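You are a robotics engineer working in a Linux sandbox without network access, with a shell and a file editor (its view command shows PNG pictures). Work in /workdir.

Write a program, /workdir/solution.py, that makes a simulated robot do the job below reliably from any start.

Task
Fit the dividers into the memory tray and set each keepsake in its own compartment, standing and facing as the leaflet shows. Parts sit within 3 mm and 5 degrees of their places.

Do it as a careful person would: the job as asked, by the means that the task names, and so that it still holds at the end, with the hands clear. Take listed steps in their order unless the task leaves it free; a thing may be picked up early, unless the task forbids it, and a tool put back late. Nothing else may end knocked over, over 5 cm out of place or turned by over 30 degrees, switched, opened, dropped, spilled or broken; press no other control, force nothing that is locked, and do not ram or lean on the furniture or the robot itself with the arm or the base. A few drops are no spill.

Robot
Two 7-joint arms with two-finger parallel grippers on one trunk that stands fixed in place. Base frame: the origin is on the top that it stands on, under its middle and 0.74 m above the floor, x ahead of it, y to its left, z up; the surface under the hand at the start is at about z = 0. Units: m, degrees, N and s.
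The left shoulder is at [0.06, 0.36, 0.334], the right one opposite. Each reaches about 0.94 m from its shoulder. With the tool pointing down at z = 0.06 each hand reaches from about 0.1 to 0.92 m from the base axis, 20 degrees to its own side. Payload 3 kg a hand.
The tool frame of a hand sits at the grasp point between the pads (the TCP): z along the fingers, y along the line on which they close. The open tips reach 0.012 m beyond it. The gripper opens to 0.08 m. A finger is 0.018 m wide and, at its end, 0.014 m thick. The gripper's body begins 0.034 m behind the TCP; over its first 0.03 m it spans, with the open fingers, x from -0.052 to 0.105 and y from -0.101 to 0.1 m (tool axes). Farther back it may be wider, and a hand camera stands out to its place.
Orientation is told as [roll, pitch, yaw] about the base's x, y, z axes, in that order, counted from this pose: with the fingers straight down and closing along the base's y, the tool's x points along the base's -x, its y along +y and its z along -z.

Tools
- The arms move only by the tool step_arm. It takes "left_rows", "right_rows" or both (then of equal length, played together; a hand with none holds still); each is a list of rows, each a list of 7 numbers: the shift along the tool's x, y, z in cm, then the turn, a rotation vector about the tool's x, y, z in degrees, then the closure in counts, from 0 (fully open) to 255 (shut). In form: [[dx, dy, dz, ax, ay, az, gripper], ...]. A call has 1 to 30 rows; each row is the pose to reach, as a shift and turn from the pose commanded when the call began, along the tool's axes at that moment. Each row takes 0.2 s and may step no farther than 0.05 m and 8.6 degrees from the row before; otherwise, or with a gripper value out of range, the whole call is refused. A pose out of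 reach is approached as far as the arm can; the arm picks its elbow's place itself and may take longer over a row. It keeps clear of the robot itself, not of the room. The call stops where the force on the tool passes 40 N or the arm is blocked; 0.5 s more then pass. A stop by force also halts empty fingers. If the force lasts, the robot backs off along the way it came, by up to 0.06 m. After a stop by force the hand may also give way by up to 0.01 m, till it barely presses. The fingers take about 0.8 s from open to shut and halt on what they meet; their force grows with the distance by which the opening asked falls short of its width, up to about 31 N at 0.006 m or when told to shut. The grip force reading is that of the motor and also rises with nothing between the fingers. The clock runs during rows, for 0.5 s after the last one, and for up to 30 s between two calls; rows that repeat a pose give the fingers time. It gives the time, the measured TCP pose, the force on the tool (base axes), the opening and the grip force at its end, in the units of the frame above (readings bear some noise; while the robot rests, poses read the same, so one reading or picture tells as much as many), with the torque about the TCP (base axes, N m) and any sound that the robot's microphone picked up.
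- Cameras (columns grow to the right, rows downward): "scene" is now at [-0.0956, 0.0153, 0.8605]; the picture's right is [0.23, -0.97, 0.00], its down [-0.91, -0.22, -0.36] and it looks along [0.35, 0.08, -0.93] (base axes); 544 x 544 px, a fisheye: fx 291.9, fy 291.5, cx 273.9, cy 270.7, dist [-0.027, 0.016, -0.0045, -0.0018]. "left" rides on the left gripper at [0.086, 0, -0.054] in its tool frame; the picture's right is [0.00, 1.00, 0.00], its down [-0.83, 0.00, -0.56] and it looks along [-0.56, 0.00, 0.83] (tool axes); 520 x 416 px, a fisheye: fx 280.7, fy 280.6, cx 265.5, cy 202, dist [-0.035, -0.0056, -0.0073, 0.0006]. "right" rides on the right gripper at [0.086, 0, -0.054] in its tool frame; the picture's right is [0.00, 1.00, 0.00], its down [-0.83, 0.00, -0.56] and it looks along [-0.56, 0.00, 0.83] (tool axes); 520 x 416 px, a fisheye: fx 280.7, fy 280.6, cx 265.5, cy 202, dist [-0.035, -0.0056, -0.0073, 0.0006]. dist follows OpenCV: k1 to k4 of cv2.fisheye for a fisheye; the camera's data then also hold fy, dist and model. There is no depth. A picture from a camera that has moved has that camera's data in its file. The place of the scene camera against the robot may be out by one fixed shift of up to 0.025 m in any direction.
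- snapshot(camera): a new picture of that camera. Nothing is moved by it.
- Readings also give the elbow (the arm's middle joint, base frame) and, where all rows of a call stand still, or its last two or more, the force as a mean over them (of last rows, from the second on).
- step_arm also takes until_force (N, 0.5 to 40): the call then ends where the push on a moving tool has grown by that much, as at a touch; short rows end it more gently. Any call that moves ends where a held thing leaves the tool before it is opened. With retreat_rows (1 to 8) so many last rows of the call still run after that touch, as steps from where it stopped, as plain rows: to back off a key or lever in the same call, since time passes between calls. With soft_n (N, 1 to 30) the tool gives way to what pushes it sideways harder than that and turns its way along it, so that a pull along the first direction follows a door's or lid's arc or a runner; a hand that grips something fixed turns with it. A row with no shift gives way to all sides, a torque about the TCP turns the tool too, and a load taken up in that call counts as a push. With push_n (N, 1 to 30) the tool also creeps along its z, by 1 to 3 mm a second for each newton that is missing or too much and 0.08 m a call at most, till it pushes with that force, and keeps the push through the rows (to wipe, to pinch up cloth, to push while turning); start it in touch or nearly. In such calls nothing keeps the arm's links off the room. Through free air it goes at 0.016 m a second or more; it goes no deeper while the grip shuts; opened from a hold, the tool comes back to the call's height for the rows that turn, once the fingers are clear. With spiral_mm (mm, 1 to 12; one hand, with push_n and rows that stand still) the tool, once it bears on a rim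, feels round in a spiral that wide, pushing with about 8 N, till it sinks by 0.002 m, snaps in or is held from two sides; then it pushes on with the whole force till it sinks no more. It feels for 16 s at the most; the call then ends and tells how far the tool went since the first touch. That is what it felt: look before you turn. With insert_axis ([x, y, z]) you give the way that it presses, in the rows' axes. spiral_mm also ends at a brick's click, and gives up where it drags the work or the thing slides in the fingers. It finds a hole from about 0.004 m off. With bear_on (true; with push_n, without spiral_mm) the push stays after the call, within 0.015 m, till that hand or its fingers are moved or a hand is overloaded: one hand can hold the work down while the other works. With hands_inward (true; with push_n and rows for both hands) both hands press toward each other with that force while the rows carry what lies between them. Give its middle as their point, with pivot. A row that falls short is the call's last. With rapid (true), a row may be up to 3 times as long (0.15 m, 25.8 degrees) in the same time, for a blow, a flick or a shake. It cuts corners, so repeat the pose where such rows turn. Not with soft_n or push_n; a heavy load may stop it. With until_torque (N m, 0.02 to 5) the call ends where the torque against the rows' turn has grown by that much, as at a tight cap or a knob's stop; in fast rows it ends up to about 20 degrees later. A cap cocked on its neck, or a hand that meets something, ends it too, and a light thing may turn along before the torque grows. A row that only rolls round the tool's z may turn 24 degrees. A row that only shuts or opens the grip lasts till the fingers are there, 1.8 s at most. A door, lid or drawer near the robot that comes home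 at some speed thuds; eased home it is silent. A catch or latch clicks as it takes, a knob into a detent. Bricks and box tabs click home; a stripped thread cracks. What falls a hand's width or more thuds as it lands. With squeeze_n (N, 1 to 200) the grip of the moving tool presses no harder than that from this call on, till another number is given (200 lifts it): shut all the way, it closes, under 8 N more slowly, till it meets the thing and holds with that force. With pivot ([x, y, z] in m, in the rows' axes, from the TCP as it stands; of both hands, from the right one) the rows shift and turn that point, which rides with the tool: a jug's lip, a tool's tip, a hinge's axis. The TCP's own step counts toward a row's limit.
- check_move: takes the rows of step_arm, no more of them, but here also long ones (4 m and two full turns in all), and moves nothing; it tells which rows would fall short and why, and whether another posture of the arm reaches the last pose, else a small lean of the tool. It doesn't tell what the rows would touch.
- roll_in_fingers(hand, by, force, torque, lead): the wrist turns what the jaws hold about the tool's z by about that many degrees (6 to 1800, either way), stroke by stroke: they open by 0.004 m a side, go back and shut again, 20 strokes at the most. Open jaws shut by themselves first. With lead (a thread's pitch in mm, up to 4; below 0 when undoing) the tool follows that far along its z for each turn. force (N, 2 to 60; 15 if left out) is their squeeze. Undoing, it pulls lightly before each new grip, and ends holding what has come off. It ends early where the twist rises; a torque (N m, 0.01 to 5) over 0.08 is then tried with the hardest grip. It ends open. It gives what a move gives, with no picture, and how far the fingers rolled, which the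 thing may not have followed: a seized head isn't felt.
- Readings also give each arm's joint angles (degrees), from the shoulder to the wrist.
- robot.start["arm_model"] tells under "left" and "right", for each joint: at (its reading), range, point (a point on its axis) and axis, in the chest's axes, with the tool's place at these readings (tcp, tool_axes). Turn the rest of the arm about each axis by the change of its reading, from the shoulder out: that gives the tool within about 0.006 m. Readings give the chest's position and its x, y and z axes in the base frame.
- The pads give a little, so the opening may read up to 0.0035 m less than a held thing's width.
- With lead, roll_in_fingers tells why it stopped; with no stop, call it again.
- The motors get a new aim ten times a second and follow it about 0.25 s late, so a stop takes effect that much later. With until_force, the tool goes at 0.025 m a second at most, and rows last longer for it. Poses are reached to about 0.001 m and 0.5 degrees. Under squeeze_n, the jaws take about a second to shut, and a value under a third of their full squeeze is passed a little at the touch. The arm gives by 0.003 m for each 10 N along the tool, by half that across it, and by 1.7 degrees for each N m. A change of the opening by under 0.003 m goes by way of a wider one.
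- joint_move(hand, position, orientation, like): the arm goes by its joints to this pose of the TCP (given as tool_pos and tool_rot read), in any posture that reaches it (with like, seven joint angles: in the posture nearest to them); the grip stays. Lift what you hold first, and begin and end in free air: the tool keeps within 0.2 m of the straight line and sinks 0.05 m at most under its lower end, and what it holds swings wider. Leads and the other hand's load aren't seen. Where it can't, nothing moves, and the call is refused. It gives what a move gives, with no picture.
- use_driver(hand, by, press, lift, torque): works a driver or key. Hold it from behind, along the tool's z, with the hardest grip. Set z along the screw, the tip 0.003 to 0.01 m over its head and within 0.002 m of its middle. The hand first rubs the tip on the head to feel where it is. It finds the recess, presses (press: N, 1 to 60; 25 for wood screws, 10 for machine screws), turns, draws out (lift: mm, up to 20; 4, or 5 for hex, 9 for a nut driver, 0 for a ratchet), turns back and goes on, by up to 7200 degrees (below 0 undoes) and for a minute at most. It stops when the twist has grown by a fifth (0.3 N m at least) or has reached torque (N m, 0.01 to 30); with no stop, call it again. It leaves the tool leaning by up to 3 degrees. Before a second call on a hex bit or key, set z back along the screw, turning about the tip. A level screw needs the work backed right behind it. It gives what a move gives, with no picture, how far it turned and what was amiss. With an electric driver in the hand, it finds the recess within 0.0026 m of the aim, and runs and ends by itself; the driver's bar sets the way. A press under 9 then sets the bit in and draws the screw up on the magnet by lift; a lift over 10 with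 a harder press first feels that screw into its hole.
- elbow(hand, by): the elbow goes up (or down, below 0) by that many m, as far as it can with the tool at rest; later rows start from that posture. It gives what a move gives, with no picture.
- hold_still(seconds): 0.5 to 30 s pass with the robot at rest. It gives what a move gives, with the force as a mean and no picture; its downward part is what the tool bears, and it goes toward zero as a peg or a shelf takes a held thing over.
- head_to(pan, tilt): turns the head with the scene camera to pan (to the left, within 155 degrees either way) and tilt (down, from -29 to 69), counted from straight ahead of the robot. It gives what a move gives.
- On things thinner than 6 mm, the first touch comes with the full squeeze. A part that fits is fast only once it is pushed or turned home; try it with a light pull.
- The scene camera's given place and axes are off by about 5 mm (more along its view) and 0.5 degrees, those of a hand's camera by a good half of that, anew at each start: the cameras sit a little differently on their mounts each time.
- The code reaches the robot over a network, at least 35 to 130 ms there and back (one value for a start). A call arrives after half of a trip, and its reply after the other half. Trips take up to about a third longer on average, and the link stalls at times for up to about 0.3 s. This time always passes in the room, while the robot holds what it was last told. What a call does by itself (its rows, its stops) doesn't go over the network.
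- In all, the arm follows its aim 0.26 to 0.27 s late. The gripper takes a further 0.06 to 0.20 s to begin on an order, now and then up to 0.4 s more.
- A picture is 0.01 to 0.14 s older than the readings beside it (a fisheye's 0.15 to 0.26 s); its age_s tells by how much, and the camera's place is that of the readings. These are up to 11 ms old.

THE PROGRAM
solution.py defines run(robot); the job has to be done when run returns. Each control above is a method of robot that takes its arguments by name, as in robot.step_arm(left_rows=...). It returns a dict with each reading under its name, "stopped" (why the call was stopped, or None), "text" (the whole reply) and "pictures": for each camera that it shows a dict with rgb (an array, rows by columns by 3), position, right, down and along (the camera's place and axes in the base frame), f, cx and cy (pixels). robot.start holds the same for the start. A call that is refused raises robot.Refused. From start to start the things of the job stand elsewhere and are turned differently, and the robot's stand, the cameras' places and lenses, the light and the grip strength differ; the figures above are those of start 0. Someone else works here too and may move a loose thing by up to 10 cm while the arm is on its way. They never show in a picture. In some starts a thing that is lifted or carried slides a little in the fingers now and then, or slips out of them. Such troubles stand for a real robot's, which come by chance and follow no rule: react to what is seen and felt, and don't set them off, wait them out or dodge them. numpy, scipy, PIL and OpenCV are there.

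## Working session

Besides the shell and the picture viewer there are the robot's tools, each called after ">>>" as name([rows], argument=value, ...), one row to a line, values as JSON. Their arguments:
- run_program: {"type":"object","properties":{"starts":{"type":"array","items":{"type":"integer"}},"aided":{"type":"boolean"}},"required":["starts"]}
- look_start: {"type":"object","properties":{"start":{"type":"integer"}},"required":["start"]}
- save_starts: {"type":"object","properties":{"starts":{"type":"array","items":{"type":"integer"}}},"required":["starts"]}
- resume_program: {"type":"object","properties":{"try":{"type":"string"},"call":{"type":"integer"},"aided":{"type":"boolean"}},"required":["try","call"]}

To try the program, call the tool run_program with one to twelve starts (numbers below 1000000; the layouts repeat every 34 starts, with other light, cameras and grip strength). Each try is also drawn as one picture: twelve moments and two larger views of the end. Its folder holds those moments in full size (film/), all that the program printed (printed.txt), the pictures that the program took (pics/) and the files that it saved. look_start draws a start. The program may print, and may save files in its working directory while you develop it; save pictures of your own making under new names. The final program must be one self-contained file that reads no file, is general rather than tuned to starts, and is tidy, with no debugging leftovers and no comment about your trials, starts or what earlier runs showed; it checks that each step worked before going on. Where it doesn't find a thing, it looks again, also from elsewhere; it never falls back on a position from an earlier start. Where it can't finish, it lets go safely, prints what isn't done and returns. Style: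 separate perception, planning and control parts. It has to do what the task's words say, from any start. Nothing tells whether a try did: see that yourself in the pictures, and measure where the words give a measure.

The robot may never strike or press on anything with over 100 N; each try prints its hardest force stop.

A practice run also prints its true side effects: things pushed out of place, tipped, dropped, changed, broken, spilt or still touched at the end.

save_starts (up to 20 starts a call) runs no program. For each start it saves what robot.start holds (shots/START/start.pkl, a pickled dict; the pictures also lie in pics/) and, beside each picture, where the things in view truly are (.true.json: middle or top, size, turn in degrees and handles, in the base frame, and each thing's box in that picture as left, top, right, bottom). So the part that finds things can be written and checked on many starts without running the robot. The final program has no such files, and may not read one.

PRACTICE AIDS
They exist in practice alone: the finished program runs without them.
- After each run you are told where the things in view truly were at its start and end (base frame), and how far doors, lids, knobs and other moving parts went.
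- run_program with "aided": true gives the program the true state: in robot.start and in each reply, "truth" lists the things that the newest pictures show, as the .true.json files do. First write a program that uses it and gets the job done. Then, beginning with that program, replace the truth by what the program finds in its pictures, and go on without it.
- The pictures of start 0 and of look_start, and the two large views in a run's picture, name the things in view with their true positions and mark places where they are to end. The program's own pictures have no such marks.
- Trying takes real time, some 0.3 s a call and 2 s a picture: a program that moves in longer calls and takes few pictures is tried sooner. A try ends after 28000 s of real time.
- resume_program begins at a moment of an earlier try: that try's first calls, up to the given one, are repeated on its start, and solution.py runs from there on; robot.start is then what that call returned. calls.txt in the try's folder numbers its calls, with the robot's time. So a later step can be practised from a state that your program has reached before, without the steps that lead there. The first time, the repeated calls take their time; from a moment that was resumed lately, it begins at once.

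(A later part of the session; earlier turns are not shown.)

```bash
cd /workdir && cat src/e_control.py
```

```text
# ======================================================================================
# Control
# ======================================================================================

class Setback(Exception):
    """A step didn't go as it should."""


class Stuck(Setback):
    """Trying the step again at once would change nothing."""


class Slipped(Setback):
    """What the hand held has left it."""


class Jammed(Setback):
    """What the hand holds doesn't come free of the tray."""


class TrayMoved(Setback):
    """The tray isn't where it was believed to be."""


class Bumped(Setback):
    """The arm has met something where it should have been free."""


JOINT_STRIDE = np.array([45, 35, 45, 45, 60, 60, 170])   # the most that one move by joints may cover
FINEST_SHIFT, FINEST_TURN = 1 * MM, 0.5                  # the steps in which the tool moves
SHUT = 255
EMPTY = 1.2 * MM   # shut fingers that are no wider hold nothing


class Arms:
    """Moves the robot and keeps its latest readings."""

    def __init__(self, robot):
        self.robot, self.readings = robot, dict(robot.start)
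        self.closure = dict.fromkeys(HANDS, 0)
        self.aim = {hand: self.tool(hand) for hand in HANDS}   # the pose that rows count from
        self.loads = {}                                        # the outline of what a hand holds, in its frame

    def call(self, control, **arguments):
        try:
            reply = getattr(self.robot, control)(**arguments)
        except self.robot.Refused as refusal:
            raise Setback(f"{control} was refused: {refusal}") from refusal
        self.readings.update(reply)
        return reply

    def time(self):
        return self.readings["t"]

    def tool(self, hand):
        axes = Rotation.from_euler("xyz", self.readings[f"{hand}_tool_rot"], degrees=True).as_matrix()
        return pose(self.readings[f"{hand}_tool_pos"], axes) @ DOWN

    def joints(self, hand):
        return np.array(self.readings[f"{hand}_joint angles"])

    def opening(self, hand):
        return self.readings[f"{hand}_grip_width"]

    def weight(self, hand):
        return -self.readings[f"{hand}_force"][2]

    def torque(self, hand):
        return np.array(self.readings[f"{hand}_moment"])

    def picture(self, camera):
        return self.call("snapshot", camera=camera)["pictures"][camera]

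    def wait(self, seconds):
        self.call("hold_still", seconds=seconds)

    def _moved(self, hand, reply, aim):
        """Notes where a move ended, and that the fingers still hold their load; tells whether it was stopped."""
        stopped = bool(reply["stopped"])
        if stopped: print("   stop:", reply["stopped"][:110])  # dbg
        if stopped and hand in self.loads:
            self.wait(0.5)
        self.aim[hand] = self.tool(hand) if stopped else aim
        if hand in self.loads and self.opening(hand) < EMPTY:
            del self.loads[hand]
            raise Slipped("it slipped out of the fingers")
        return stopped

    def _rows(self, hand, poses):
        shifts = [inverse(self.aim[hand]) @ frame for frame in poses]
        return {f"{hand}_rows": [[*map(float, shift[:3, 3] * 100), *map(float, rotation_vector(shift)),
                                  self.closure[hand]] for shift in shifts]}

    def line(self, hand, target, step=0.03):
        """Poses along the straight way to the target."""
        shift = inverse(self.aim[hand]) @ target
        vector = np.array([*shift[:3, 3], *np.radians(rotation_vector(shift))])
        distance, angle = difference(self.aim[hand], target)
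        count = int(np.clip(np.ceil(max(distance / step, angle / 7)), 1, 27))
        return [self.aim[hand] @ twist(vector * (k + 1) / count) for k in range(count)]

    def follow(self, hand, poses, **guards):
        """Goes through the poses; tells whether the tool was stopped on the way."""
        return self._moved(hand, self.call("step_arm", **self._rows(hand, poses), **guards), poses[-1])

    def move(self, hand, target, step=0.03, **guards):
        return self.follow(hand, self.line(hand, target, step), **guards)

    def glide(self, hand, target, step=0.03):
        """Goes straight to a pose in free air and comes to rest."""
        if self.follow(hand, [*self.line(hand, target, step), target, target]):
            raise Bumped("the hand was stopped in free air")

    def feel(self, hand, target, step, force):
        """Goes toward a pose till the tool meets something; a touch counts only if it is felt twice."""
        return all(self.move(hand, target, pace, until_force=force) for pace in (step, step / 2))

    def trim(self, hand, target, point=(0, 0, 0)):
        """Corrects the tool by whole steps, till a point of it is as near as can be to where the target has it."""
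        miss = inverse(self.tool(hand)) @ target
        angles = FINEST_TURN * np.round(rotation_vector(miss) / FINEST_TURN)
        rotation = Rotation.from_rotvec(angles, degrees=True).as_matrix()
        shift = FINEST_SHIFT * np.round((apply(miss, point) - rotation @ point) / FINEST_SHIFT)
        if np.linalg.norm(shift) > 0.012 or np.linalg.norm(angles) > 5:
            raise Setback("the hand didn't get where it was sent")
        if angles.any() or shift.any():
            self.glide(hand, self.aim[hand] @ pose(shift, rotation))
        self.aim[hand] = target

    def settle(self, hand, target, point=(0, 0, 0)):
        self.glide(hand, target)
        self.trim(hand, target, point)

    def can_reach(self, hand, target):
        reply = self.call("check_move", **self._rows(hand, self.line(hand, target)))
        return not any("fall short" in key for key in reply)

    def preset(self, hand, opening):
        """Sets the opening for the rows to come."""
        self.closure[hand] = int(round(SHUT * (1 - min(opening / FULL_OPENING, 1))))

    def release(self, hand, opening):
        self.loads.pop(hand, None)
        self.preset(hand, opening)
        self.follow(hand, [self.aim[hand]])

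    def grip(self, hand, width, tolerance, load):
        """Shuts the fingers; tells whether they hold something of about that width."""
        self.release(hand, 0)
        if self.opening(hand) > EMPTY and abs(self.opening(hand) - width) < tolerance:
            self.loads[hand] = load
        return hand in self.loads

    def _stride(self, hand, joints):
        """Goes to a posture that is near: by the joints, or by rows where the robot declines that."""
        tools = tool_at(hand, np.linspace(self.joints(hand), joints, 28)[1:])
        angles = Rotation.from_matrix((tools[-1] @ DOWN)[:3, :3]).as_euler("xyz", degrees=True)
        try:
            reply = self.call("joint_move", hand=hand, position=tools[-1][:3, 3].tolist(),
                              orientation=angles.tolist(), like=joints.tolist())
        except Setback:
            print("   joint_move refused", self.joints(hand), joints.round())  # dbg
            return self.follow(hand, tools)
        return self._moved(hand, reply, tools[-1])

    def travel(self, hand, path):
        """Goes through a list of postures."""
        for goal in path:
            start = self.joints(hand)
            strides = int(np.ceil(np.max((np.abs(goal - start) - 2) / JOINT_STRIDE)))
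            for joints in np.linspace(start, goal, strides + 1)[1:]:
                if self._stride(hand, joints):
                    raise Bumped(f"the {hand} arm met something on its way")
                astray = ball_centres(link_frames(hand, self.joints(hand))) - ball_centres(link_frames(hand, joints))
                if np.linalg.norm(astray, axis=1).max() > 0.04:
                    self.aim[hand] = self.tool(hand)
                    raise Setback(f"the {hand} arm didn't get where it was sent")


class Pilot:
    """Takes the arms about on planned paths, and gets views from the cameras."""

    def __init__(self, arms, scene, planner):
        self.arms, self.scene, self.planner = arms, scene, planner
        self.cameras = {name: Camera() for name in ("scene", *HANDS)}

    def look(self, name):
        picture = self.arms.picture(name)
        balls = body_balls({hand: self.arms.joints(hand) for hand in HANDS}, looking=name)
        hand = (self.arms.tool(name), self.arms.opening(name)) if name in HANDS else ()
        return View(picture, self.cameras[name], self.scene.table, balls, *hand)

    def travel(self, hand, joints):
        loads = [self.arms.loads.get(which, NO_LOAD) for which in (hand, other(hand))]
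        for tries_left in (2, 1, 0):
            space = Space(self.scene, hand, self.arms.joints(other(hand)), *loads)
            path = space.path(self.arms.joints(hand), joints, seed=tries_left)
            try:
                if path is None:
                    raise Setback(f"there is no clear way for the {hand} arm")
                return self.arms.travel(hand, path)
            except Setback as setback:
                print("   travel:", setback)  # dbg
                if isinstance(setback, (Slipped, Bumped)) or not tries_left:
                    raise

    def park(self, hand):
        if np.abs(self.arms.joints(hand) - PARKED).max() > 5:
            self.travel(hand, PARKED)

    def go(self, hand, joints, tool):
        """Takes the tool to a pose, with an idle arm out of the way; a pose that fails isn't planned again."""
        if other(hand) not in self.arms.loads:
            self.park(other(hand))
        try:
            self.travel(hand, joints)
            self.arms.glide(hand, tool)
        except Setback as setback:
            if not isinstance(setback, Slipped):
                self.planner.refused.append((hand, tool))
            raise

    def rise(self, hand):
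        """Draws the hand up from among the things on the table."""
        tool = self.arms.tool(hand)
        height = HEADROOM + 0.04 - tool[2, 3]
        if height > 0:
            self.arms.aim[hand] = tool
            self.arms.move(hand, raised(tool, height), 0.006, until_force=15)

    def overview(self):
        for hand in HANDS:
            self.park(hand)
        return self.look("scene")

    def view_of(self, point, distance, yaws, hands, leans=(0,)):
        """A view of a point from the handiest of these hands and headings; None if there is none."""
        tools = [viewpoint(point, distance, yaw, lean) for yaw, lean in product(yaws, leans)]
        tools = [tool for tool in tools if self.scene.open_between(apply(tool, CAMERA_PLACE), point)]
        for _ in range(3):
            (cost, tool, joints), hand = min(((self.planner.handiest(hand, tools, self.arms.joints(hand)), hand)
                                              for hand in hands), key=lambda option: option[0][0])
            if cost > 7:
                break
            try:
                self.go(hand, joints, tool)
                return self.look(hand)
            except Setback as setback:
                print("   view:", setback)  # dbg
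                if isinstance(setback, Bumped):
                    break
        return None
```

```bash
cd /workdir && sed -n 1,330p src/f_task.py
```

```text
# ======================================================================================
# The job
# ======================================================================================

ALL_ROUND = range(-180, 180, 30)
HEAVIEST = 2.8                 # N; no part weighs as much
MOVES = 10                     # so many may be spent on one part in one round,
PATIENCE, ALL_PATIENCE = 500, 3000   # and so many seconds on it, and on the whole job


class Lookout:
    """Finds and measures things, by looking from wherever it takes."""

    def __init__(self, pilot):
        self.pilot, self.scene = pilot, pilot.scene

    def calibrate(self, hand):
        """Measures the tray and the mount of the hand's camera from several sides; tells whether that worked."""
        tray = self.scene.tray
        self.pilot.cameras[hand] = Camera()
        views = [self.pilot.view_of(apply(tray.pose, np.array([x, y, RIM]) * MM), 0.24,
                                    range(heading - 60, heading + 61, 20), [hand], [lean])
                 for x, y, heading, lean in ((60, 45, -70, 0), (-60, 45, 0, -25), (-60, -45, 70, 0), (60, -45, 0, 0))]
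        views = [view for view in views if view]
        return len(views) > 1 and self.scene.align_hand(views)

    def take_stock(self):
        """Finds what is on the table, and brings the three cameras to agree."""
        scene = self.scene
        self.pilot.arms.call("head_to", pan=0, tilt=69)
        for _ in range(3):
            scene.find_furniture(self.pilot.overview())
            if all([self.calibrate(hand) for hand in HANDS]):
                break
        view, measured = self.pilot.overview(), scene.tray.pose
        scene.align_head(view)
        scene.find_furniture(view)
        scene.tray.pose = measured
        scene.find_dividers(view)
        unseen = scene.open_points()
        views = chain([view], self._comb(unseen[~scene.in_sight(view, unseen)], WORK_CENTRE))
        while any(part.pose is None for part in scene.parts) and (view := next(views, None)):
            scene.survey(view)

    def _view_near(self, point):
        """A view of a point; where the hands have no room for that, of one beside it."""
        beside = point + 0.07 * unit(WORK_CENTRE - point)
        return (self.pilot.view_of(point, 0.26, ALL_ROUND, HANDS, (0, 25))
                or self.pilot.view_of(beside, 0.26, ALL_ROUND, HANDS, (0, 25)))

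    def _comb(self, unseen, start):
        """Views from the hands till these points have been seen, those near the start first."""
        while len(unseen):
            crowds = (distances(unseen, unseen) < 0.1).sum(axis=1)
            point = unseen[np.argmax(crowds * np.exp(-np.linalg.norm(unseen - start, axis=1) / 0.15))]
            unseen = unseen[np.linalg.norm(unseen - point, axis=1) > 0.05]
            if view := self._view_near(point):
                yield view
                unseen = unseen[~self.scene.in_sight(view, unseen)] if len(unseen) else unseen

    def _pinpoint(self, part, spot, view):
        """The part's pose, however it lies, if it is at a spot that a view shows; else None."""
        views = [self.pilot.view_of(spot[:3, 3], 0.18 + part.solid.radius / 2, heading + np.array([-40, -20, 0, 20, 40]),
                                    HANDS, (0, 10, 25)) for heading in yaw_of(spot) + np.array([-90, 0, 90])]
        return locate([view, *filter(None, views)], part, spot, self.scene.solids(part))

    def find(self, part):
        """Looks for a part all over the table, beginning where it was last."""
        scene, tried = self.scene, []
        if part.is_divider:
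            scene.track(self.pilot.overview(), scene.holder)
        start = part.last_place * [1, 1, 0]
        for view in chain(filter(None, [self._view_near(start)]), self._comb(scene.open_points(), start)):
            for spot in scene.suspects(view, part)[:3]:
                if all(difference(spot, known)[0] > 0.025 for known in tried):
                    tried.append(spot)
                    part.pose = self._pinpoint(part, spot, view)
                    if part.pose is not None:
                        return
        raise Stuck("it is nowhere to be seen")

    def sight_ends(self, divider):
        """Measures a divider from the side, where both of its ends show."""
        centre, heading = apply(divider.pose, divider.solid.centre), yaw_of(divider.pose)
        for askew in ((-20, 0, 20), (-40, 40)):
            view = self.pilot.view_of(centre, 0.22, [heading + side + more for side in (-90, 90) for more in askew],
                                      HANDS, (0, 25))
            if view and self.scene.confirm(view, divider, 0.015):
                return
        divider.lose()
        raise Setback("it isn't where it was")

    def inspect(self, part, hand=None):
        """Measures a part in its place: from where a hand is, if that will do, else from other sides."""
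        centre, heading = apply(part.pose, part.solid.centre), yaw_of(part.pose)
        if part.is_divider:
            stations = [(0.24, heading + np.array([0, 15, 180, 195]) + more, HANDS, [0]) for more in (40, -55, 60)]
        else:
            stations = [(0.15, range(more, 360, 90), HANDS, [lean]) for more, lean in ((0, 20), (30, 0), (60, 10))]
        for station in [None] * (hand is not None and not part.is_divider) + stations:
            view = self.pilot.view_of(centre, *station) if station else self.pilot.look(hand)
            if view and not self.scene.follow_tray(view):
                raise TrayMoved("the tray isn't where it was")
            if view and self.scene.examine(view, part):
                return
        part.lose()
        raise Setback("it can't be made out in its place")


class Fitter:
    """Carries out one transfer: picks the part up, and sets it down or fits it."""

    RETRIES = 2   # of seating the part, before it is set down to be gripped afresh

    def __init__(self, pilot, move):
        self.pilot, self.arms, self.scene, self.planner = pilot, pilot.arms, pilot.scene, pilot.planner
        self.move, self.part = move, move.part

    @property
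    def hand(self):
        return self.move.hand

    def carry_out(self):
        self._grip()
        try:
            self._deliver()
        except Slipped:
            self.part.pose = self.arms.tool(self.hand) @ inverse(self.move.hold)
            self.part.lose()
            raise
        except Jammed:
            self.part.pose = self.arms.tool(self.hand) @ inverse(self.move.hold)
            self.planner.refused.append((self.hand, self.arms.tool(self.hand)))
            self.arms.release(self.hand, self.move.pick.opening)
            raise

    def _note_hold(self, frame):
        """Notes how the part, just gripped at this pose, sits in the fingers."""
        raise NotImplementedError

    def _seat(self):
        """Brings the part from the hover to its place in the tray, and gives that place."""
        raise NotImplementedError

    def _aim_at_part(self, reach):
        """Looks at the part; gives its pose if it lies about as planned."""
        part, planned = self.part, self.move.pick.frame
        if not self.scene.confirm(self.pilot.look(self.hand), part, reach):
            part.lose()
            raise Setback("it isn't where it was")
        frame = part.turned_like(part.pose, planned)
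        distance, angle = difference(frame, planned)
        if distance > 0.025 or angle > 25:
            raise Setback("it lies otherwise than was thought")
        return frame

    def _check_reach(self, hand, tool):
        if not self.arms.can_reach(hand, tool):
            self.planner.refused.append((hand, tool))
            raise Setback("the arm can't reach there")

    def _look_at_tray(self, held):
        """Measures the tray, past the part that is held at this pose in the tool's frame; gives the view."""
        view = self.pilot.look(self.hand)
        if not self.scene.follow_tray(view, (self.part.solid, view.tool @ held)):
            raise TrayMoved("the tray isn't where it was")
        return view

    def _shut(self, tool):
        """Shuts the fingers on the part; tells whether they hold it."""
        move = self.move
        return self.arms.grip(self.hand, move.grasp.width, 0.006, load_of(self.part.solid, inverse(move.hold)))

    def _grip(self):
        """Takes hold of the part where it lies."""
        move, part, hand, arms = self.move, self.part, self.hand, self.arms
        arms.preset(hand, move.pick.opening)
        self.pilot.go(hand, move.pick.joints, move.pick.hover)
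        frame = self._aim_at_part(0.025)
        height = self.planner.gate_height(part, frame, move.hold)
        self._check_reach(hand, frame @ move.hold)
        arms.glide(hand, raised(frame @ move.hold, height))
        frame = self._aim_at_part(0.004)
        tool = frame @ move.hold
        arms.settle(hand, raised(tool, height))
        if arms.feel(hand, tool, 0.005, 5) or not self._shut(tool):
            print("  width", arms.opening(hand), move.grasp.width)  # dbg
            self.planner.refused.append((hand, tool))
            arms.release(hand, move.pick.opening)
            raise Setback("the fingers didn't get round it")
        print("  gripped", arms.opening(hand), round(move.grasp.width, 4), ((inverse(tool) @ arms.tool(hand))[:3, 3] * 1000).round(1))  # dbg
        if move.final:
            self._note_hold(frame)
        part.pose = None

    def _gripped_pose(self, frame):
        """The part's pose now that the pads have drawn it from this one to their middle."""
        tool = self.arms.tool(self.hand)
        centred = tool @ inverse(self.move.hold)
        offset = (frame - centred)[:3, 3]
        return pose(offset - offset @ tool[:3, 1] * tool[:3, 1]) @ centred

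    def _lift(self):
        self._leave(self.move.pick)

    def _deliver(self):
        """Takes the part to its stop; failing that to another, and in the end down to what is under it."""
        arms, part = self.arms, self.part
        for attempt in range(5):
            try:
                if attempt == 0:
                    self._lift()
                self.pilot.go(self.hand, self.move.place.joints, self.move.place.hover)
                seat = self._seat() if self.move.final else self._set_down(self.move.place.frame)
                break
            except (Slipped, Jammed):
                raise
            except Setback as setback:
                print(f"{part.name}: {setback}")
                self.pilot.rise(self.hand)
                if isinstance(setback, TrayMoved):
                    self.scene.track(self.pilot.overview(), self.scene.tray)
                self.move = self.planner.redirect(self.move, self.move.final and attempt < self.RETRIES)
        else:
            below = arms.tool(self.hand) @ inverse(self.move.hold)
            part.pose = self._set_down(raised(below, -apply(below, part.solid.corners)[:, 2].min()))
            arms.release(self.hand, self.move.pick.opening)
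            part.lose()
            raise Setback("there is no way to take it anywhere")
        arms.release(self.hand, max(self.move.place.opening, arms.opening(self.hand) + 2 * RELEASE_GAP))
        part.pose = seat
        if not self.move.final and tilt_of(seat) > 1:
            part.lose()
        self._leave(self.move.place)

    def _leave(self, stop):
        """Goes straight up from a stop, and on to its hover."""
        arms, hand, start = self.arms, self.hand, self.arms.aim[self.hand]
        if arms.move(hand, raised(start, self.planner.gate_height(self.part, stop.frame, self.move.hold)), 0.005):
            raise Bumped("the hand was stopped on its way up")
        if hand in arms.loads and arms.weight(hand) > HEAVIEST:
            arms.feel(hand, start, 0.002, 8)
            raise Jammed("it doesn't come free")
        arms.glide(hand, stop.hover)

    def _set_down(self, frame):
        """Lowers the part toward a pose till it stands."""
        tool = frame @ self.move.hold
        self.arms.glide(self.hand, raised(tool, self.arms.aim[self.hand][2, 3] - tool[2, 3]))
        if not self.arms.feel(self.hand, raised(tool, max(self.move.place.lift, 0.012)), 0.004, 4):
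            self.arms.feel(self.hand, raised(tool, self.move.place.lift or -0.002), 0.0015, 3)
        return frame


class KeepsakeFitter(Fitter):
    """Sets a keepsake in its compartment, by sight."""

    def _note_hold(self, frame):
        self.held = Held(self.pilot.look(self.hand), self.part.solid, self._gripped_pose(frame),
                         self.scene.solids(self.part))

    def _sight(self):
        """Measures the keepsake in the fingers and the tray under it; gives the pose that it is to take."""
        view = self._look_at_tray(self.held.pose)
        if not self.held.measure(view, self.scene.solids()):
            raise Setback("it can't be made out in the fingers")
        return self.part.turned_like(self.scene.target(self.part), view.tool @ self.held.pose)

    def _seat(self):
        hand, arms = self.hand, self.arms
        tool = self._sight() @ inverse(self.held.pose)
        self._check_reach(hand, raised(tool, self.move.place.lift))
        arms.glide(hand, raised(tool, (DEPTH + 8) * MM))
        for _ in range(2):
            seat = self._sight()
            tool = seat @ inverse(self.held.pose)
            lift, _ = self.planner.release_lift(self.part, tool, self.move.place.opening, 0.028)
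            if lift is None:
                raise Setback("there is no room to let go")
            over = raised(tool, max(lift, 0.004))
            if arms.feel(hand, over, 0.004, 5):
                raise Setback("it met something on the way down")
            arms.trim(hand, over, self.held.pose[:3, 3])
        if lift < 0.004:
            arms.move(hand, raised(tool, lift or -0.002), 0.001, until_force=4)
        print("  down", round(lift, 4), ((inverse(seat) @ arms.tool(hand) @ self.held.pose)[:3, 3] * 1000).round(1))  # dbg
        return seat


class DividerFitter(Fitter):
    """Fits a divider into its slots, by touch: their play is less than the hand's precision.

    Heights are those of the divider's lower edge over the tray's floor, in mm.
    """

    RETRIES = 1
    LEAD = 12         # so much lower is the end that goes in first,
    SHORT_OF = 1.5    # and so far short of its place
    BESIDE = (7, 7)   # with the ends so far aside, they miss the slots
    BEARING = 0.13    # N m; with more torque on the tool, the divider rests on something

    def _aim_at_part(self, reach):
        """From above its ends don't show, so its place along its length stays as it was seen from the side."""
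        planned = self.move.pick.frame
        level = flat_pose(*planned[:2, 3], yaw_of(planned))
        error = inverse(level) @ super()._aim_at_part(0.004) @ inverse(planned) @ level
        if abs(error[1, 3]) > 0.003 or abs(yaw_of(error)) > 2:
            raise Setback("it lies otherwise than was thought")
        self.part.pose = level @ flat_pose(0, error[1, 3], yaw_of(error)) @ inverse(level) @ planned
        return self.part.pose

    def _note_hold(self, frame):
        self.held = inverse(self.arms.tool(self.hand)) @ self._gripped_pose(frame)

    def _tool(self, heights, along=0.0, asides=(0.0, 0.0)):
        """The pose of the tool that has the two ends at these heights, and so far along and aside."""
        half = self.part.solid.high[0] / MM
        ends = np.column_stack([(along - half, along + half), asides, heights]) * MM
        _, aside, up = np.degrees(unit(ends[1] - ends[0]))
        tilted = pose(ends.mean(axis=0), turn("z", aside) @ turn("y", -up))
        return self.scene.target(self.part) @ tilted @ inverse(self.held)

    def _height(self):
        """The height of the divider where it is held."""
        under_pads = inverse(self.held)[0, 3], 0, 0
        return apply(self.arms.tool(self.hand) @ self.held, under_pads)[2] / MM - FLOOR

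    def _report(self, tag):  # dbg
```

```bash
cd /workdir && sed -n 331,610p src/f_task.py
```

```text
        seat, half, arms, hand = self.scene.target(self.part), self.part.solid.high[0], self.arms, self.hand  # dbg
        ends = apply(inverse(seat) @ arms.tool(hand) @ self.held, [(-half, 0, 0), (half, 0, 0)]) - [(-half, 0, 0), (half, 0, 0)]  # dbg
        print("  ", tag, (ends * 1000).round(1).ravel(), (np.array(arms.readings[hand + "_force"]) @ seat[:3, :3]).round(1), (arms.torque(hand) @ seat[:3, :3]).round(2))  # dbg

    def _bears(self):
        return abs(self.arms.torque(self.hand) @ self.arms.tool(self.hand)[:3, 1]) > self.BEARING

    def _level(self):
        """Rests the divider on the rim beside its slots, which levels it in the fingers and tells its height."""
        arms, hand, pads = self.arms, self.hand, inverse(self.held)[0, 3]
        along = 10 * np.sign(pads) * (self.part.solid is SHORT_DIVIDER)   # its notches miss the long dividers
        arms.glide(hand, self._tool([DEPTH + 36] * 2, along, self.BESIDE))
        if not arms.move(hand, self._tool([DEPTH - 12] * 2, along, self.BESIDE), 0.002, until_force=10):
            raise Setback("it doesn't come to rest on the rim")
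        self._report("level")  # dbg
        tool = arms.tool(hand)
        self.held = inverse(tool) @ flat_pose(*tool[:2, 3], yaw_of(tool @ self.held), RIM * MM) @ pose((-pads, 0, 0))
        arms.move(hand, raised(arms.aim[hand], 0.005))

    def _gauge(self):
        """Touches the tray's wall with one end, which tells where along its length the divider is held."""
        arms, hand, half = self.arms, self.hand, self.part.solid.high[0]
        depth = 4 if self.part.solid is SHORT_DIVIDER else 12
        heights = DEPTH - depth + np.array([0, 2 * self.LEAD])
        arms.move(hand, self._tool(heights + 3 * depth, 13, self.BESIDE))
        if (arms.feel(hand, self._tool(heights, 13, self.BESIDE), 0.005, 5)
                or not arms.move(hand, self._tool(heights, -6, self.BESIDE), 0.0008, until_force=1.8)):
            self._report("nogauge")  # dbg
            raise Setback("it doesn't find the tray's wall")
        self._report("gauge")  # dbg
        tool = self._look_at_tray(self.held).tool
        end = apply(inverse(self.scene.target(self.part)) @ tool @ self.held, (-half, 0, depth * MM))
        print("   offset", round((END_IN_SLOT * MM - half - end[0]) * 1000, 1))  # dbg
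        self.held = self.held @ pose((END_IN_SLOT * MM - half - end[0], 0, 0))
        arms.move(hand, self._tool(heights + depth + 8, END_IN_SLOT + 3, self.BESIDE), 0.005)

    def _enter(self, end, heights, along):
        """Lowers one end into its slot, wagging it if it rests on the rim; gives the heights reached, or None."""
        arms, hand, moving = self.arms, self.hand, np.array([1 - end, 1.0])
        for wag, descent in ((0, 6.5), (2, 1.5), (3.5, 1.5)):
            shares = np.arange(1, 17 if wag else 7) / (16 if wag else 6)
            asides = wag * np.sin(4 * np.pi * shares) * (1.15 - 0.5 * shares)
            poses = [self._tool(heights - share * descent * moving, along, aside * moving)
                     for share, aside in zip(shares, asides)]
            stopped = arms.follow(hand, [*poses, poses[-1]], until_force=15)
            self._report(f"end{end} {wag}")  # dbg
            heights = heights - descent * moving
            if not stopped and not self._bears():
                return heights
        return None

    def _shake(self, size):
        angles, heights = np.linspace(0, 2 * np.pi, 25)[1:], [self._height() - 2] * 2
        offsets = size * np.sin([2 * angles, 3 * angles]) * np.linspace(1, 0.6, len(angles))
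        self.arms.follow(self.hand, [self._tool(heights, along, (aside, aside)) for along, aside in offsets.T],
                         until_force=15)

    def _press_home(self):
        """Slides the divider down, shaking it where it catches on another; tells whether it got home."""
        halfway = [(DEPTH / 2 - 2.5, 1.5)] * (self.part.solid is SHORT_DIVIDER)
        for height, shake in halfway + [(-3, 1.5), (-3, 2), (-3, 2.5), (-3, 0)]:
            stopped = self.arms.move(self.hand, self._tool((height, height)), 0.001, until_force=5)
            self._report("home")  # dbg
            if not 2.5 < self._height() < DEPTH - 5:
                break
            if shake and (stopped or self._bears()):
                self._shake(shake)
        return self._height() <= 2.5

    def _insert(self):
        """One end goes in short of its slot's back and is pushed against it, which brings the other over its slot."""
        arms, hand = self.arms, self.hand
        heights = np.array([DEPTH + 3.0, DEPTH + 3 + self.LEAD])
        arms.settle(hand, self._tool(heights, self.SHORT_OF), apply(self.held, (-self.part.solid.high[0], 0, 0)))
        self._report("over")  # dbg
        heights = self._enter(0, heights, self.SHORT_OF)
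        if heights is None:
            return False
        heights = np.array([heights[0] - 1.5, DEPTH + 3])
        arms.glide(hand, self._tool(heights, -self.SHORT_OF))
        self._report("over")  # dbg
        return self._enter(1, heights, -self.SHORT_OF) is not None and self._press_home()

    def _seat(self):
        arms, hand, part = self.arms, self.hand, self.part
        for _ in range(3):
            tool = self._look_at_tray(self.held).tool
            self.held = inverse(tool) @ part.turned_like(tool @ self.held, self.scene.target(part))
            self._check_reach(hand, self._tool((0, 0)))
            # A long divider has to be centred to rest on the rim; a short one has to be level to reach the wall.
            for probe in (self._gauge, self._level) if part.solid is LONG_DIVIDER else (self._level, self._gauge):
                probe()
            if self._insert():
                return part.turned_like(self.scene.target(part), arms.tool(hand) @ inverse(self.move.hold))
            self._leave(self.move.place)
        raise Setback("it doesn't find its slots")


class FallenDividerFitter(DividerFitter):
    """Picks a fallen divider up across its width. To be fitted it must be held by its faces, so the other hand takes it."""

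    def _shut(self, tool):
        self.arms.move(self.hand, raised(tool, -0.003), 0.001, until_force=3)
        return self._shut_on_divider(self.move)

    def _shut_on_divider(self, move):
        return self.arms.grip(move.hand, 0.014, 0.014, load_of(self.part.solid, inverse(move.hold)))

    def _lift(self):
        super()._lift()
        hold, centre = self.move.hold, pose(self.part.solid.centre)
        if self.arms.opening(self.hand) < 0.008:   # the fingers have turned it on edge
            hold = centre @ pose(rotation=turn("x", wrap(roll_of(hold), 180))) @ inverse(centre) @ hold
            if abs(roll_of(hold)) < 90:
                self.move = self.planner.redirect(replace(self.move, grasp=Grasp(hold, 4 * MM)), final=True)
                self.held = inverse(hold)
        if not self.move.final:
            if way := self.planner.passing(self.part, self.hand, hold):
                self._hand_over(*way)
            else:
                self.move = self.planner.redirect(self.move, final=False)

    def _hand_over(self, joints, offered, move):
        arms, giver, taker, tool = self.arms, self.hand, move.hand, move.pick.frame @ move.hold
        print("  pass", giver, round(roll_of(self.move.hold)), (self.move.hold[:3, 3] * 1000).round(), (move.hold[:3, 3] * 1000).round(), round(tilt_of(move.hold @ DOWN)), round(move.cost, 1))  # dbg
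        self.pilot.go(giver, joints, offered)
        arms.preset(taker, move.pick.opening)
        self.pilot.go(taker, move.pick.joints, move.pick.hover)
        self._check_reach(taker, tool)
        self.pilot.look(taker)  # dbg
        if arms.feel(taker, tool, 0.005, 5) or not self._shut_on_divider(move):
            self.planner.refused.append((taker, tool))
            arms.release(taker, move.pick.opening)
            arms.glide(taker, move.pick.hover)
            raise Setback("the other hand didn't get round it")
        print("  taken", arms.opening(taker), arms.readings[taker + "_force"], arms.readings[giver + "_force"])  # dbg
        self.move, self.held = move, inverse(move.hold)
        arms.release(giver, FULL_OPENING / 2)
        arms.glide(giver, offered @ pose((0, 0, -0.06)))
        self.pilot.look(taker)  # dbg


class Job:
    """The leaflet's steps, each checked before the next."""

    def __init__(self, robot):
        self.arms, self.scene = Arms(robot), Scene()
        self.planner = Planner(self.scene)
        self.pilot = Pilot(self.arms, self.scene, self.planner)
        self.lookout = Lookout(self.pilot)
        self.deadline = self.arms.time() + ALL_PATIENCE

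    def _hover_over(self, part, x, opening):
        """Brings the fingertips over a part's top, so many mm from its middle; gives the hand, its hold and its stop."""
        way = self.planner.touching(part, x, opening, {hand: self.arms.joints(hand) for hand in HANDS})
        if way is None:
            raise Stuck("no hand can get at it")
        hand, _, stop = way
        print(part.name, "nudge", hand, round(stop.cost, 1))  # dbg
        self.arms.preset(hand, opening)
        self.pilot.go(hand, stop.joints, stop.hover)
        return way

    def press(self, divider):
        """Presses down the higher end of a divider that has gone most of its way in."""
        arms = self.arms
        x = np.sign(divider.pose[2, 0]) * (divider.solid.high[0] / MM - PITCH / 2 - 2)
        hand, hold, stop = self._hover_over(divider, x, 0)
        if self.scene.follow_tray(self.pilot.look(hand)):
            home = divider.turned_like(self.scene.target(divider), divider.pose) @ hold
            arms.glide(hand, raised(home, DEPTH * MM))
            arms.move(hand, raised(home, -0.005), 0.0015, until_force=12)
            arms.move(hand, raised(home, DEPTH * MM), 0.005)
            arms.glide(hand, stop.hover)
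        return hand

    def nudge(self, part):
        """Presses lightly on a keepsake in its compartment and drags it to its place."""
        arms = self.arms
        hand, hold, stop = self._hover_over(part, 0, NUDGE_OPENING)
        view = self.pilot.look(hand)
        if self.scene.follow_tray(view) and self.scene.examine(view, part) and self.scene.misfit(part) > 0.4:
            frame = part.turned_like(part.pose, stop.frame)
            arms.settle(hand, raised(frame @ hold, 0.005))
            if not arms.feel(hand, raised(frame @ hold, -0.005), 0.0008, 2):
                raise Setback("the fingertips don't feel it")
            start = arms.aim[hand]
            goal = part.turned_like(self.scene.target(part), frame) @ inverse(frame) @ start
            arms.follow(hand, [start, start, *arms.line(hand, goal, 0.001), goal], push_n=3)
            arms.move(hand, raised(arms.aim[hand], 0.01), 0.003)
            arms.glide(hand, stop.hover)
        return hand

    def advance(self, part):
        """Makes one move toward getting the part into its place; gives the hand that made it."""
        if part.is_divider and self.scene.in_compartment(part) and part.pose[2, 3] < (FLOOR + 9) * MM:
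            return self.press(part)
        if part.pose is None:
            self.lookout.find(part)
        elif part.is_divider:
            self.lookout.sight_ends(part)
        if part.draggable and self.scene.in_compartment(part):
            return self.nudge(part)
        move = self.planner.next_move(part)
        if move is None:
            raise Stuck("no hand can get at it")
        print(move.part.name, move.hand, round(move.cost, 1), move.final, round(move.grasp.width * 1000), (move.hold[:3, 3] * 1000).round(), round(tilt_of(move.pick.frame @ move.hold @ DOWN)), round(tilt_of(move.place.frame @ move.hold @ DOWN)), round(tilt_of(move.place.frame)))  # dbg
        kind = KeepsakeFitter if not move.part.is_divider else DividerFitter if part.stands else FallenDividerFitter
        fitter = kind(self.pilot, move)
        fitter.carry_out()
        return fitter.hand

    def recover(self, setback):
        for hand in HANDS:
            self.pilot.rise(hand)
        if isinstance(setback, TrayMoved):
            self.scene.track(self.pilot.overview(), self.scene.tray)

    def fit(self, part, limit):
        """Works on a part till it is seen to sit in its place; with each look it may be a little farther off."""
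        part.fitted, hand = False, None
        deadline = min(self.arms.time() + PATIENCE, self.deadline)
        for moves_left in range(MOVES, -1, -1):
            try:
                if self.scene.in_compartment(part):
                    self.lookout.inspect(part, hand)
                    part.fitted, limit = self.scene.misfit(part) < limit, min(limit + 0.05, 1)
                if part.fitted or not moves_left or self.arms.time() > deadline:
                    break
                hand = self.advance(part)
            except Setback as setback:
                print(f"{part.name}: {setback}")
                self.recover(setback)
                hand = None
                if isinstance(setback, Stuck):
                    break
        self.planner.forget()

    def fit_dividers(self, solid):
        """Fits the dividers of one length; one that can't be got at is tried again after the others."""
        dividers = [part for part in self.scene.parts if part.solid is solid]
        for divider in dividers * 2:
            if not divider.fitted:
                self.fit(divider, 0.9)
            if divider.fitted:
                divider.pose = self.scene.target(divider)
        if not all(divider.fitted for divider in dividers):
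            raise Setback("the later steps need these dividers")

    def work(self):
        self.lookout.take_stock()
        self.fit_dividers(LONG_DIVIDER)
        self.fit_dividers(SHORT_DIVIDER)
        keepsakes = [part for part in self.scene.parts if not part.is_divider]
        for limit in (0.5, 0.7):   # the second round is a last look at each, and mends what has shifted
            for keepsake in keepsakes:
                self.fit(keepsake, limit)

    def finish(self):
        """Takes the hands away, and tells what isn't done."""
        for hand in HANDS:
            try:
                self.pilot.rise(hand)
                self.pilot.park(hand)
            except Setback as setback:
                print(setback)
        self.pilot.look("scene")  # dbg
        undone = [part.name for part in self.scene.parts if not part.fitted]
        print("Not done: " + ", ".join(undone) if undone else "All parts are in their places.")


def run(robot):
    job = Job(robot)
    try:
        job.work()
    except Setback as setback:
        print(f"Stopped: {setback}")
    job.finish()
```

```bash
cd /workdir && cat src/b_kit.py
```

```text
# ======================================================================================
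# The kit
# ======================================================================================

# Colours of upward faces as a camera without a colour cast sees them beside the mat.
PAINTS = {
    "mat": (61, 80, 101), "walnut": (90, 68, 51), "lining": (184, 172, 150), "slot": (45, 34, 24),
    "pink": (174, 128, 143), "card": (70, 92, 124), "beech": (152, 128, 100), "oak": (100, 76, 55),
    "paper": (165, 160, 155), "white": (180, 176, 168), "navy": (42, 62, 108), "sky": (105, 134, 161),
    "sea": (67, 109, 117), "sand": (156, 136, 111), "orange": (148, 88, 56), "dusk": (70, 55, 66),
    "glow": (144, 98, 70), "yellow": (177, 148, 47), "red": (145, 48, 51), "teal": (40, 88, 90),
    "green": (62, 108, 62), "purple": (46, 30, 70), "brass": (106, 93, 56), "needle": (42, 44, 48),
    "glass": (134, 117, 90), "cork": (108, 82, 58), "hidden": (0, 0, 0),
}
PAINT_NAMES = list(PAINTS)
MAT, PAPER, HIDDEN = map(PAINT_NAMES.index, ("mat", "paper", "hidden"))

PITCH = 62          # from one compartment to the next, mm
FLOOR, RIM = 10, 34  # heights of the tray's floor and of its rim and fitted dividers, mm
DEPTH = RIM - FLOOR
SLOT_WIDTH, SLOT_DEPTH = 4.8, 4.6
END_IN_SLOT = 4     # so far a fitted divider reaches into either slot, mm
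GROOVES = (-84, -42, 0, 42, 84)   # across the holder, mm
GROOVE_FLOOR, RIB_TOP = 6, 15
SHIFT_ALLOWED, TURN_ALLOWED = 3 * MM, 5   # how far from its place a part may sit


def print_on(paint, outline, height, layer=1):
    """A flat print on a top face."""
    return paint, prism(outline, height - 0.5, height + 0.03 * layer)


def rectangle(x, y):
    return list(product(x, y))


def tray_solid(slots):
    half, deep = SLOT_WIDTH / 2, SLOT_DEPTH
    pieces = [("lining", box((-122, 122), (-91, 91), (0, FLOOR))),
              print_on("pink", rectangle((-58, -4), (35, 89)), FLOOR),
              print_on("card", rectangle((66, 120), (-89, -35)), FLOOR)]
    for s in (-1, 1):
        pieces += [("walnut", box((-135, 135), (91 * s, 104 * s), (0, RIM))),
                   ("walnut", box((122 * s, 135 * s), (-91, 91), (0, RIM)))]
        if slots:
            pieces += [("slot", box((x - half, x + half), (90.97 * s, (91 + deep) * s), (FLOOR, RIM + 0.03)))
                       for x in (-PITCH, 0, PITCH)]
            pieces += [("slot", box((121.97 * s, (122 + deep) * s), (y - half, y + half), (FLOOR, RIM + 0.03)))
                       for y in (-PITCH / 2, PITCH / 2)]
    return Solid(*pieces, spacing=3)


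def divider_solid(length, notches, whole, notched):
    """A strip that is whole over one range of heights and notched over the other."""
    ends = [-length / 2, *(x + side for x in notches for side in (-2.4, 2.4)), length / 2]
    teeth = [("beech", box(ends[i:i + 2], (-2, 2), notched)) for i in range(0, len(ends), 2)]
    return Solid(("beech", box((-length / 2, length / 2), (-2, 2), whole)), *teeth, spacing=2)


def holder_solid(loaded):
    pieces = [("oak", box((-60, 60), (y + 2.5 * s, y + 9 * s), (GROOVE_FLOOR, RIB_TOP)))
              for y in GROOVES for s in (-1, 1)]
    if loaded:
        pieces += [("beech", box((-95, 95), (y - 2, y + 2), (GROOVE_FLOOR, GROOVE_FLOOR + 24))) for y in GROOVES]
    return Solid(("oak", box((-60, 60), (-100, 100), (0, GROOVE_FLOOR))), *pieces, spacing=4)


def photo_solid(frame_paint, x, y, bands):
    """A framed photo of half sizes x and y; bands are (paint, lower edge, upper edge)."""
    return Solid((frame_paint, box((-x, x), (-y, y), (1.4, 17.3))),
                 print_on("white", rectangle((2 - x, x - 2), (2 - y, y - 2)), 17.8),
                 *(print_on(paint, rectangle((4.5 - x, x - 4.5), edges), 17.8, 2) for paint, *edges in bands))


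def pointed(paint, angles, tip, root, spread, bottom, top):
    """Kites from the middle outward, such as the points of a star."""
    def at(radius, angle):
        return radius * np.cos(np.radians(angle)), radius * np.sin(np.radians(angle))
    return [(paint, prism([(0, 0), at(root, a - spread), at(tip, a), at(root, a + spread)], bottom, top))
            for a in angles]


HALF_HEART = [(0, -15.5), (4.5, -10.3), (13.5, -2.5), (17.3, 2.5), (19, 8), (17.8, 13), (14.3, 16.3),
              (9, 17.4), (4, 15.5), (0, 10)]

TRAY = tray_solid(slots=True)
HOLDER, LOADED_HOLDER = holder_solid(loaded=False), holder_solid(loaded=True)
LEAFLET = Solid(("paper", np.vstack([box((-210, 210), (-96, 96), (0,)), box((-210, 210), (38, 42), (265,))])),
                spacing=10)
LONG_DIVIDER = divider_solid(252, (-PITCH, 0, PITCH), whole=(0, 12), notched=(12, 24))
SHORT_DIVIDER = divider_solid(190, (-PITCH / 2, PITCH / 2), whole=(12, 24), notched=(0, 12))

# The keepsakes as they show in pictures, where their lowest millimetre is lost in shadow.
BEACH_PHOTO = photo_solid("navy", 21.8, 16.8, [("sand", -12.3, -7), ("sea", -7, 2), ("sky", 2, 12.3)])
SUNSET_PHOTO = photo_solid("orange", 16.8, 21.8, [("dusk", -17.3, -3), ("glow", -3, 9), ("dusk", 9, 17.3)])
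STAR = Solid(*pointed("yellow", range(90, 450, 72), 20, 10.8, 36, 1.3, 16.5))
HEART = Solid(*(("red", prism([(s * x, y) for x, y in HALF_HEART], 0.5, 16.5)) for s in (-1, 1)))
COMPASS = Solid(("brass", lathe((17.8, 0.8), (17.8, 15.4), (16.6, 17))), print_on("white", circle(15.1), 17),
                *pointed("needle", range(0, 360, 90), 14.3, 3.3, 45, 16.5, 17.06))
BOAT = Solid(("teal", prism([(-20.5, 0), (20.5, 0), *rectangle((-10, 10), (-10.7, 10.7))], 1.3, 14)),
             ("white", box((-8, 8), (-6, 6), (14, 23.2))), ("teal", lathe((3, 23.2), (3, 30.7), sides=10)))
HUT = Solid(("green", np.vstack([box((-14.9, 14.9), (-13.8, 13.8), (1.1, 22.8)), box((0,), (-13.8, 13.8), (33.6,))])),
            ("white", box((-5, 5), (-14, 14), (1.1, 19))))
PAIL = Solid(("purple", lathe((12.4, 0.6), (16.4, 27.4))))
BOTTLE = Solid(("glass", lathe((12.2, 0.6), (12.4, 24.1), (7, 31))),
               ("glass", lathe((6.8, 31), (6.8, 36), sides=16)),
               ("cork", lathe((5.7, 36), (6.1, 41.6), sides=16)))
LIGHTHOUSE = Solid(("white", lathe((13, 0.7), (12, 8.2), sides=16)), ("red", lathe((12, 8.2), (11.2, 16.2), sides=16)),
                   ("white", lathe((11.2, 16.2), (9.7, 32), sides=16)), ("white", lathe((11, 32), (11, 34.2), sides=16)),
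                   ("red", lathe((5.5, 34.2), (5.5, 40.6), sides=12)), ("red", lathe((7.8, 40.6), (0.2, 46.8), sides=12)))

ROUND = 45   # the period of a round thing: the steps in which grips on it are tried


@dataclass(frozen=True)
class Grip:
    """A way to hold a thing, in its own frame (mm): the pads close along y turned by angle."""
    width: float
    tips: float      # height of the fingertips over the thing's base
    angle: float = 0
    x: float = 0
    y: float = 0
    cost: float = 0  # of a grip that is only second best


@dataclass(eq=False)
class Thing:
    name: str
    solid: Solid
    period: int = 360    # the turn after which it looks the same
    pose: np.ndarray = None

    @property
    def centre(self):
        return apply(self.pose, self.solid.centre)

    @property
    def stands(self):
        return tilt_of(self.pose) < (15 if self.solid.is_long else 6)

    def covers(self, point, margin=0.0):
        """Whether a point lies over the thing, or within the margin of it."""
        return np.all(np.abs(apply(inverse(self.pose), point)[:2]) < self.solid.high[:2] + margin)

    def alike(self, frame):
        """The poses that can't be told from this one."""
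        return [frame @ flat_pose(0, 0, angle) for angle in range(0, 360, self.period)]

    def turned_like(self, frame, model):
        """The pose that can't be told from the frame and is nearest to the model."""
        angle = yaw_of(inverse(frame) @ model)
        return frame @ flat_pose(0, 0, angle if self.period == ROUND else angle - wrap(angle, self.period))


@dataclass(eq=False)
class Part(Thing):
    place: np.ndarray = None    # in the tray's frame
    grips: tuple = ()
    draggable: bool = False     # it is squat and has a level top, by which the fingertips can drag it
    fitted: bool = False
    last_place: np.ndarray = field(default_factory=lambda: np.array([0.35, 0.0, 0.0]))   # while its pose is unknown

    def lose(self):
        self.last_place, self.pose, self.fitted = self.centre, None, False

    @property
    def is_divider(self):
        return self.solid in (LONG_DIVIDER, SHORT_DIVIDER)

    def face_up(self, frame):
        """The pose, or the one turned over if that is more upright and the part is the same on both faces."""
        if self.solid in (STAR, HEART) and tilt_of(frame) > 90:
            return frame @ pose((0, 0, 2 * self.solid.centre[2]), turn("y", 180))
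        return frame


def leaflet_steps():
    """The parts, in the order in which the leaflet has them fitted."""
    def part(name, solid, period, column, row, *grips, yaw=0, draggable=False):
        place = flat_pose(column * PITCH * MM, row * PITCH * MM, yaw, FLOOR * MM)
        if 180 % period:
            grips += tuple(replace(grip, angle=grip.angle + 180) for grip in grips)
        return Part(name, solid, period, place=place, grips=grips, draggable=draggable)

    def along_top(*places):
        return [Grip(4, tips, x=x, cost=cost + more) for x, cost in places for tips, more in ((11, 0), (17, 7))]

    long_grips = along_top((0, 0), (-40, 2), (40, 3), (-93, 5), (93, 6))
    short_grips = along_top((-8, 0), (-62, 3), (62, 5))
    return [
        *(part("long divider", LONG_DIVIDER, 180, 0, row, *long_grips) for row in (0.5, -0.5)),
        *(part("short divider", SHORT_DIVIDER, 180, column, 0, *short_grips, yaw=90) for column in (-1, 0, 1)),
        part("beach photo", BEACH_PHOTO, 360, -1.5, 1, Grip(34, 7), Grip(44, 7, 90, cost=0.5), draggable=True),
        part("star", STAR, 72, 0.5, 1, Grip(35, 6.5, y=2.5), draggable=True),
        part("lighthouse", LIGHTHOUSE, ROUND, 1.5, 1, Grip(22, 16), Grip(22, 26, cost=5)),
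        part("boat", BOAT, 180, -1.5, 0, Grip(12, 15.5), Grip(16, 15.5, 90, cost=1), Grip(21.4, 7, cost=1),
             Grip(12, 18.2, cost=3), Grip(6, 26, cost=8)),
        part("compass", COMPASS, 90, -0.5, 0, *(Grip(36, 6.5, angle) for angle in (0, 30, 60)), draggable=True),
        part("heart", HEART, 360, 0.5, 0, Grip(33, 6.5, 41, -3.3, 3.8), Grip(33, 6.5, -41, 3.3, 3.8),
             Grip(38, 6.5, 90, y=7, cost=1), Grip(33, 6.5, y=1, cost=2), draggable=True),
        part("beach hut", HUT, 180, 1.5, 0, Grip(28, 26), Grip(30, 12, 90, cost=6)),
        part("sand bottle", BOTTLE, ROUND, -1.5, -1, Grip(24.6, 9), Grip(13.6, 31.5, cost=5)),
        part("sunset photo", SUNSET_PHOTO, 360, -0.5, -1, Grip(34, 7, 90), Grip(44, 7, cost=0.5), draggable=True),
        part("pail", PAIL, ROUND, 0.5, -1, Grip(33, 15), draggable=True),
    ]
```

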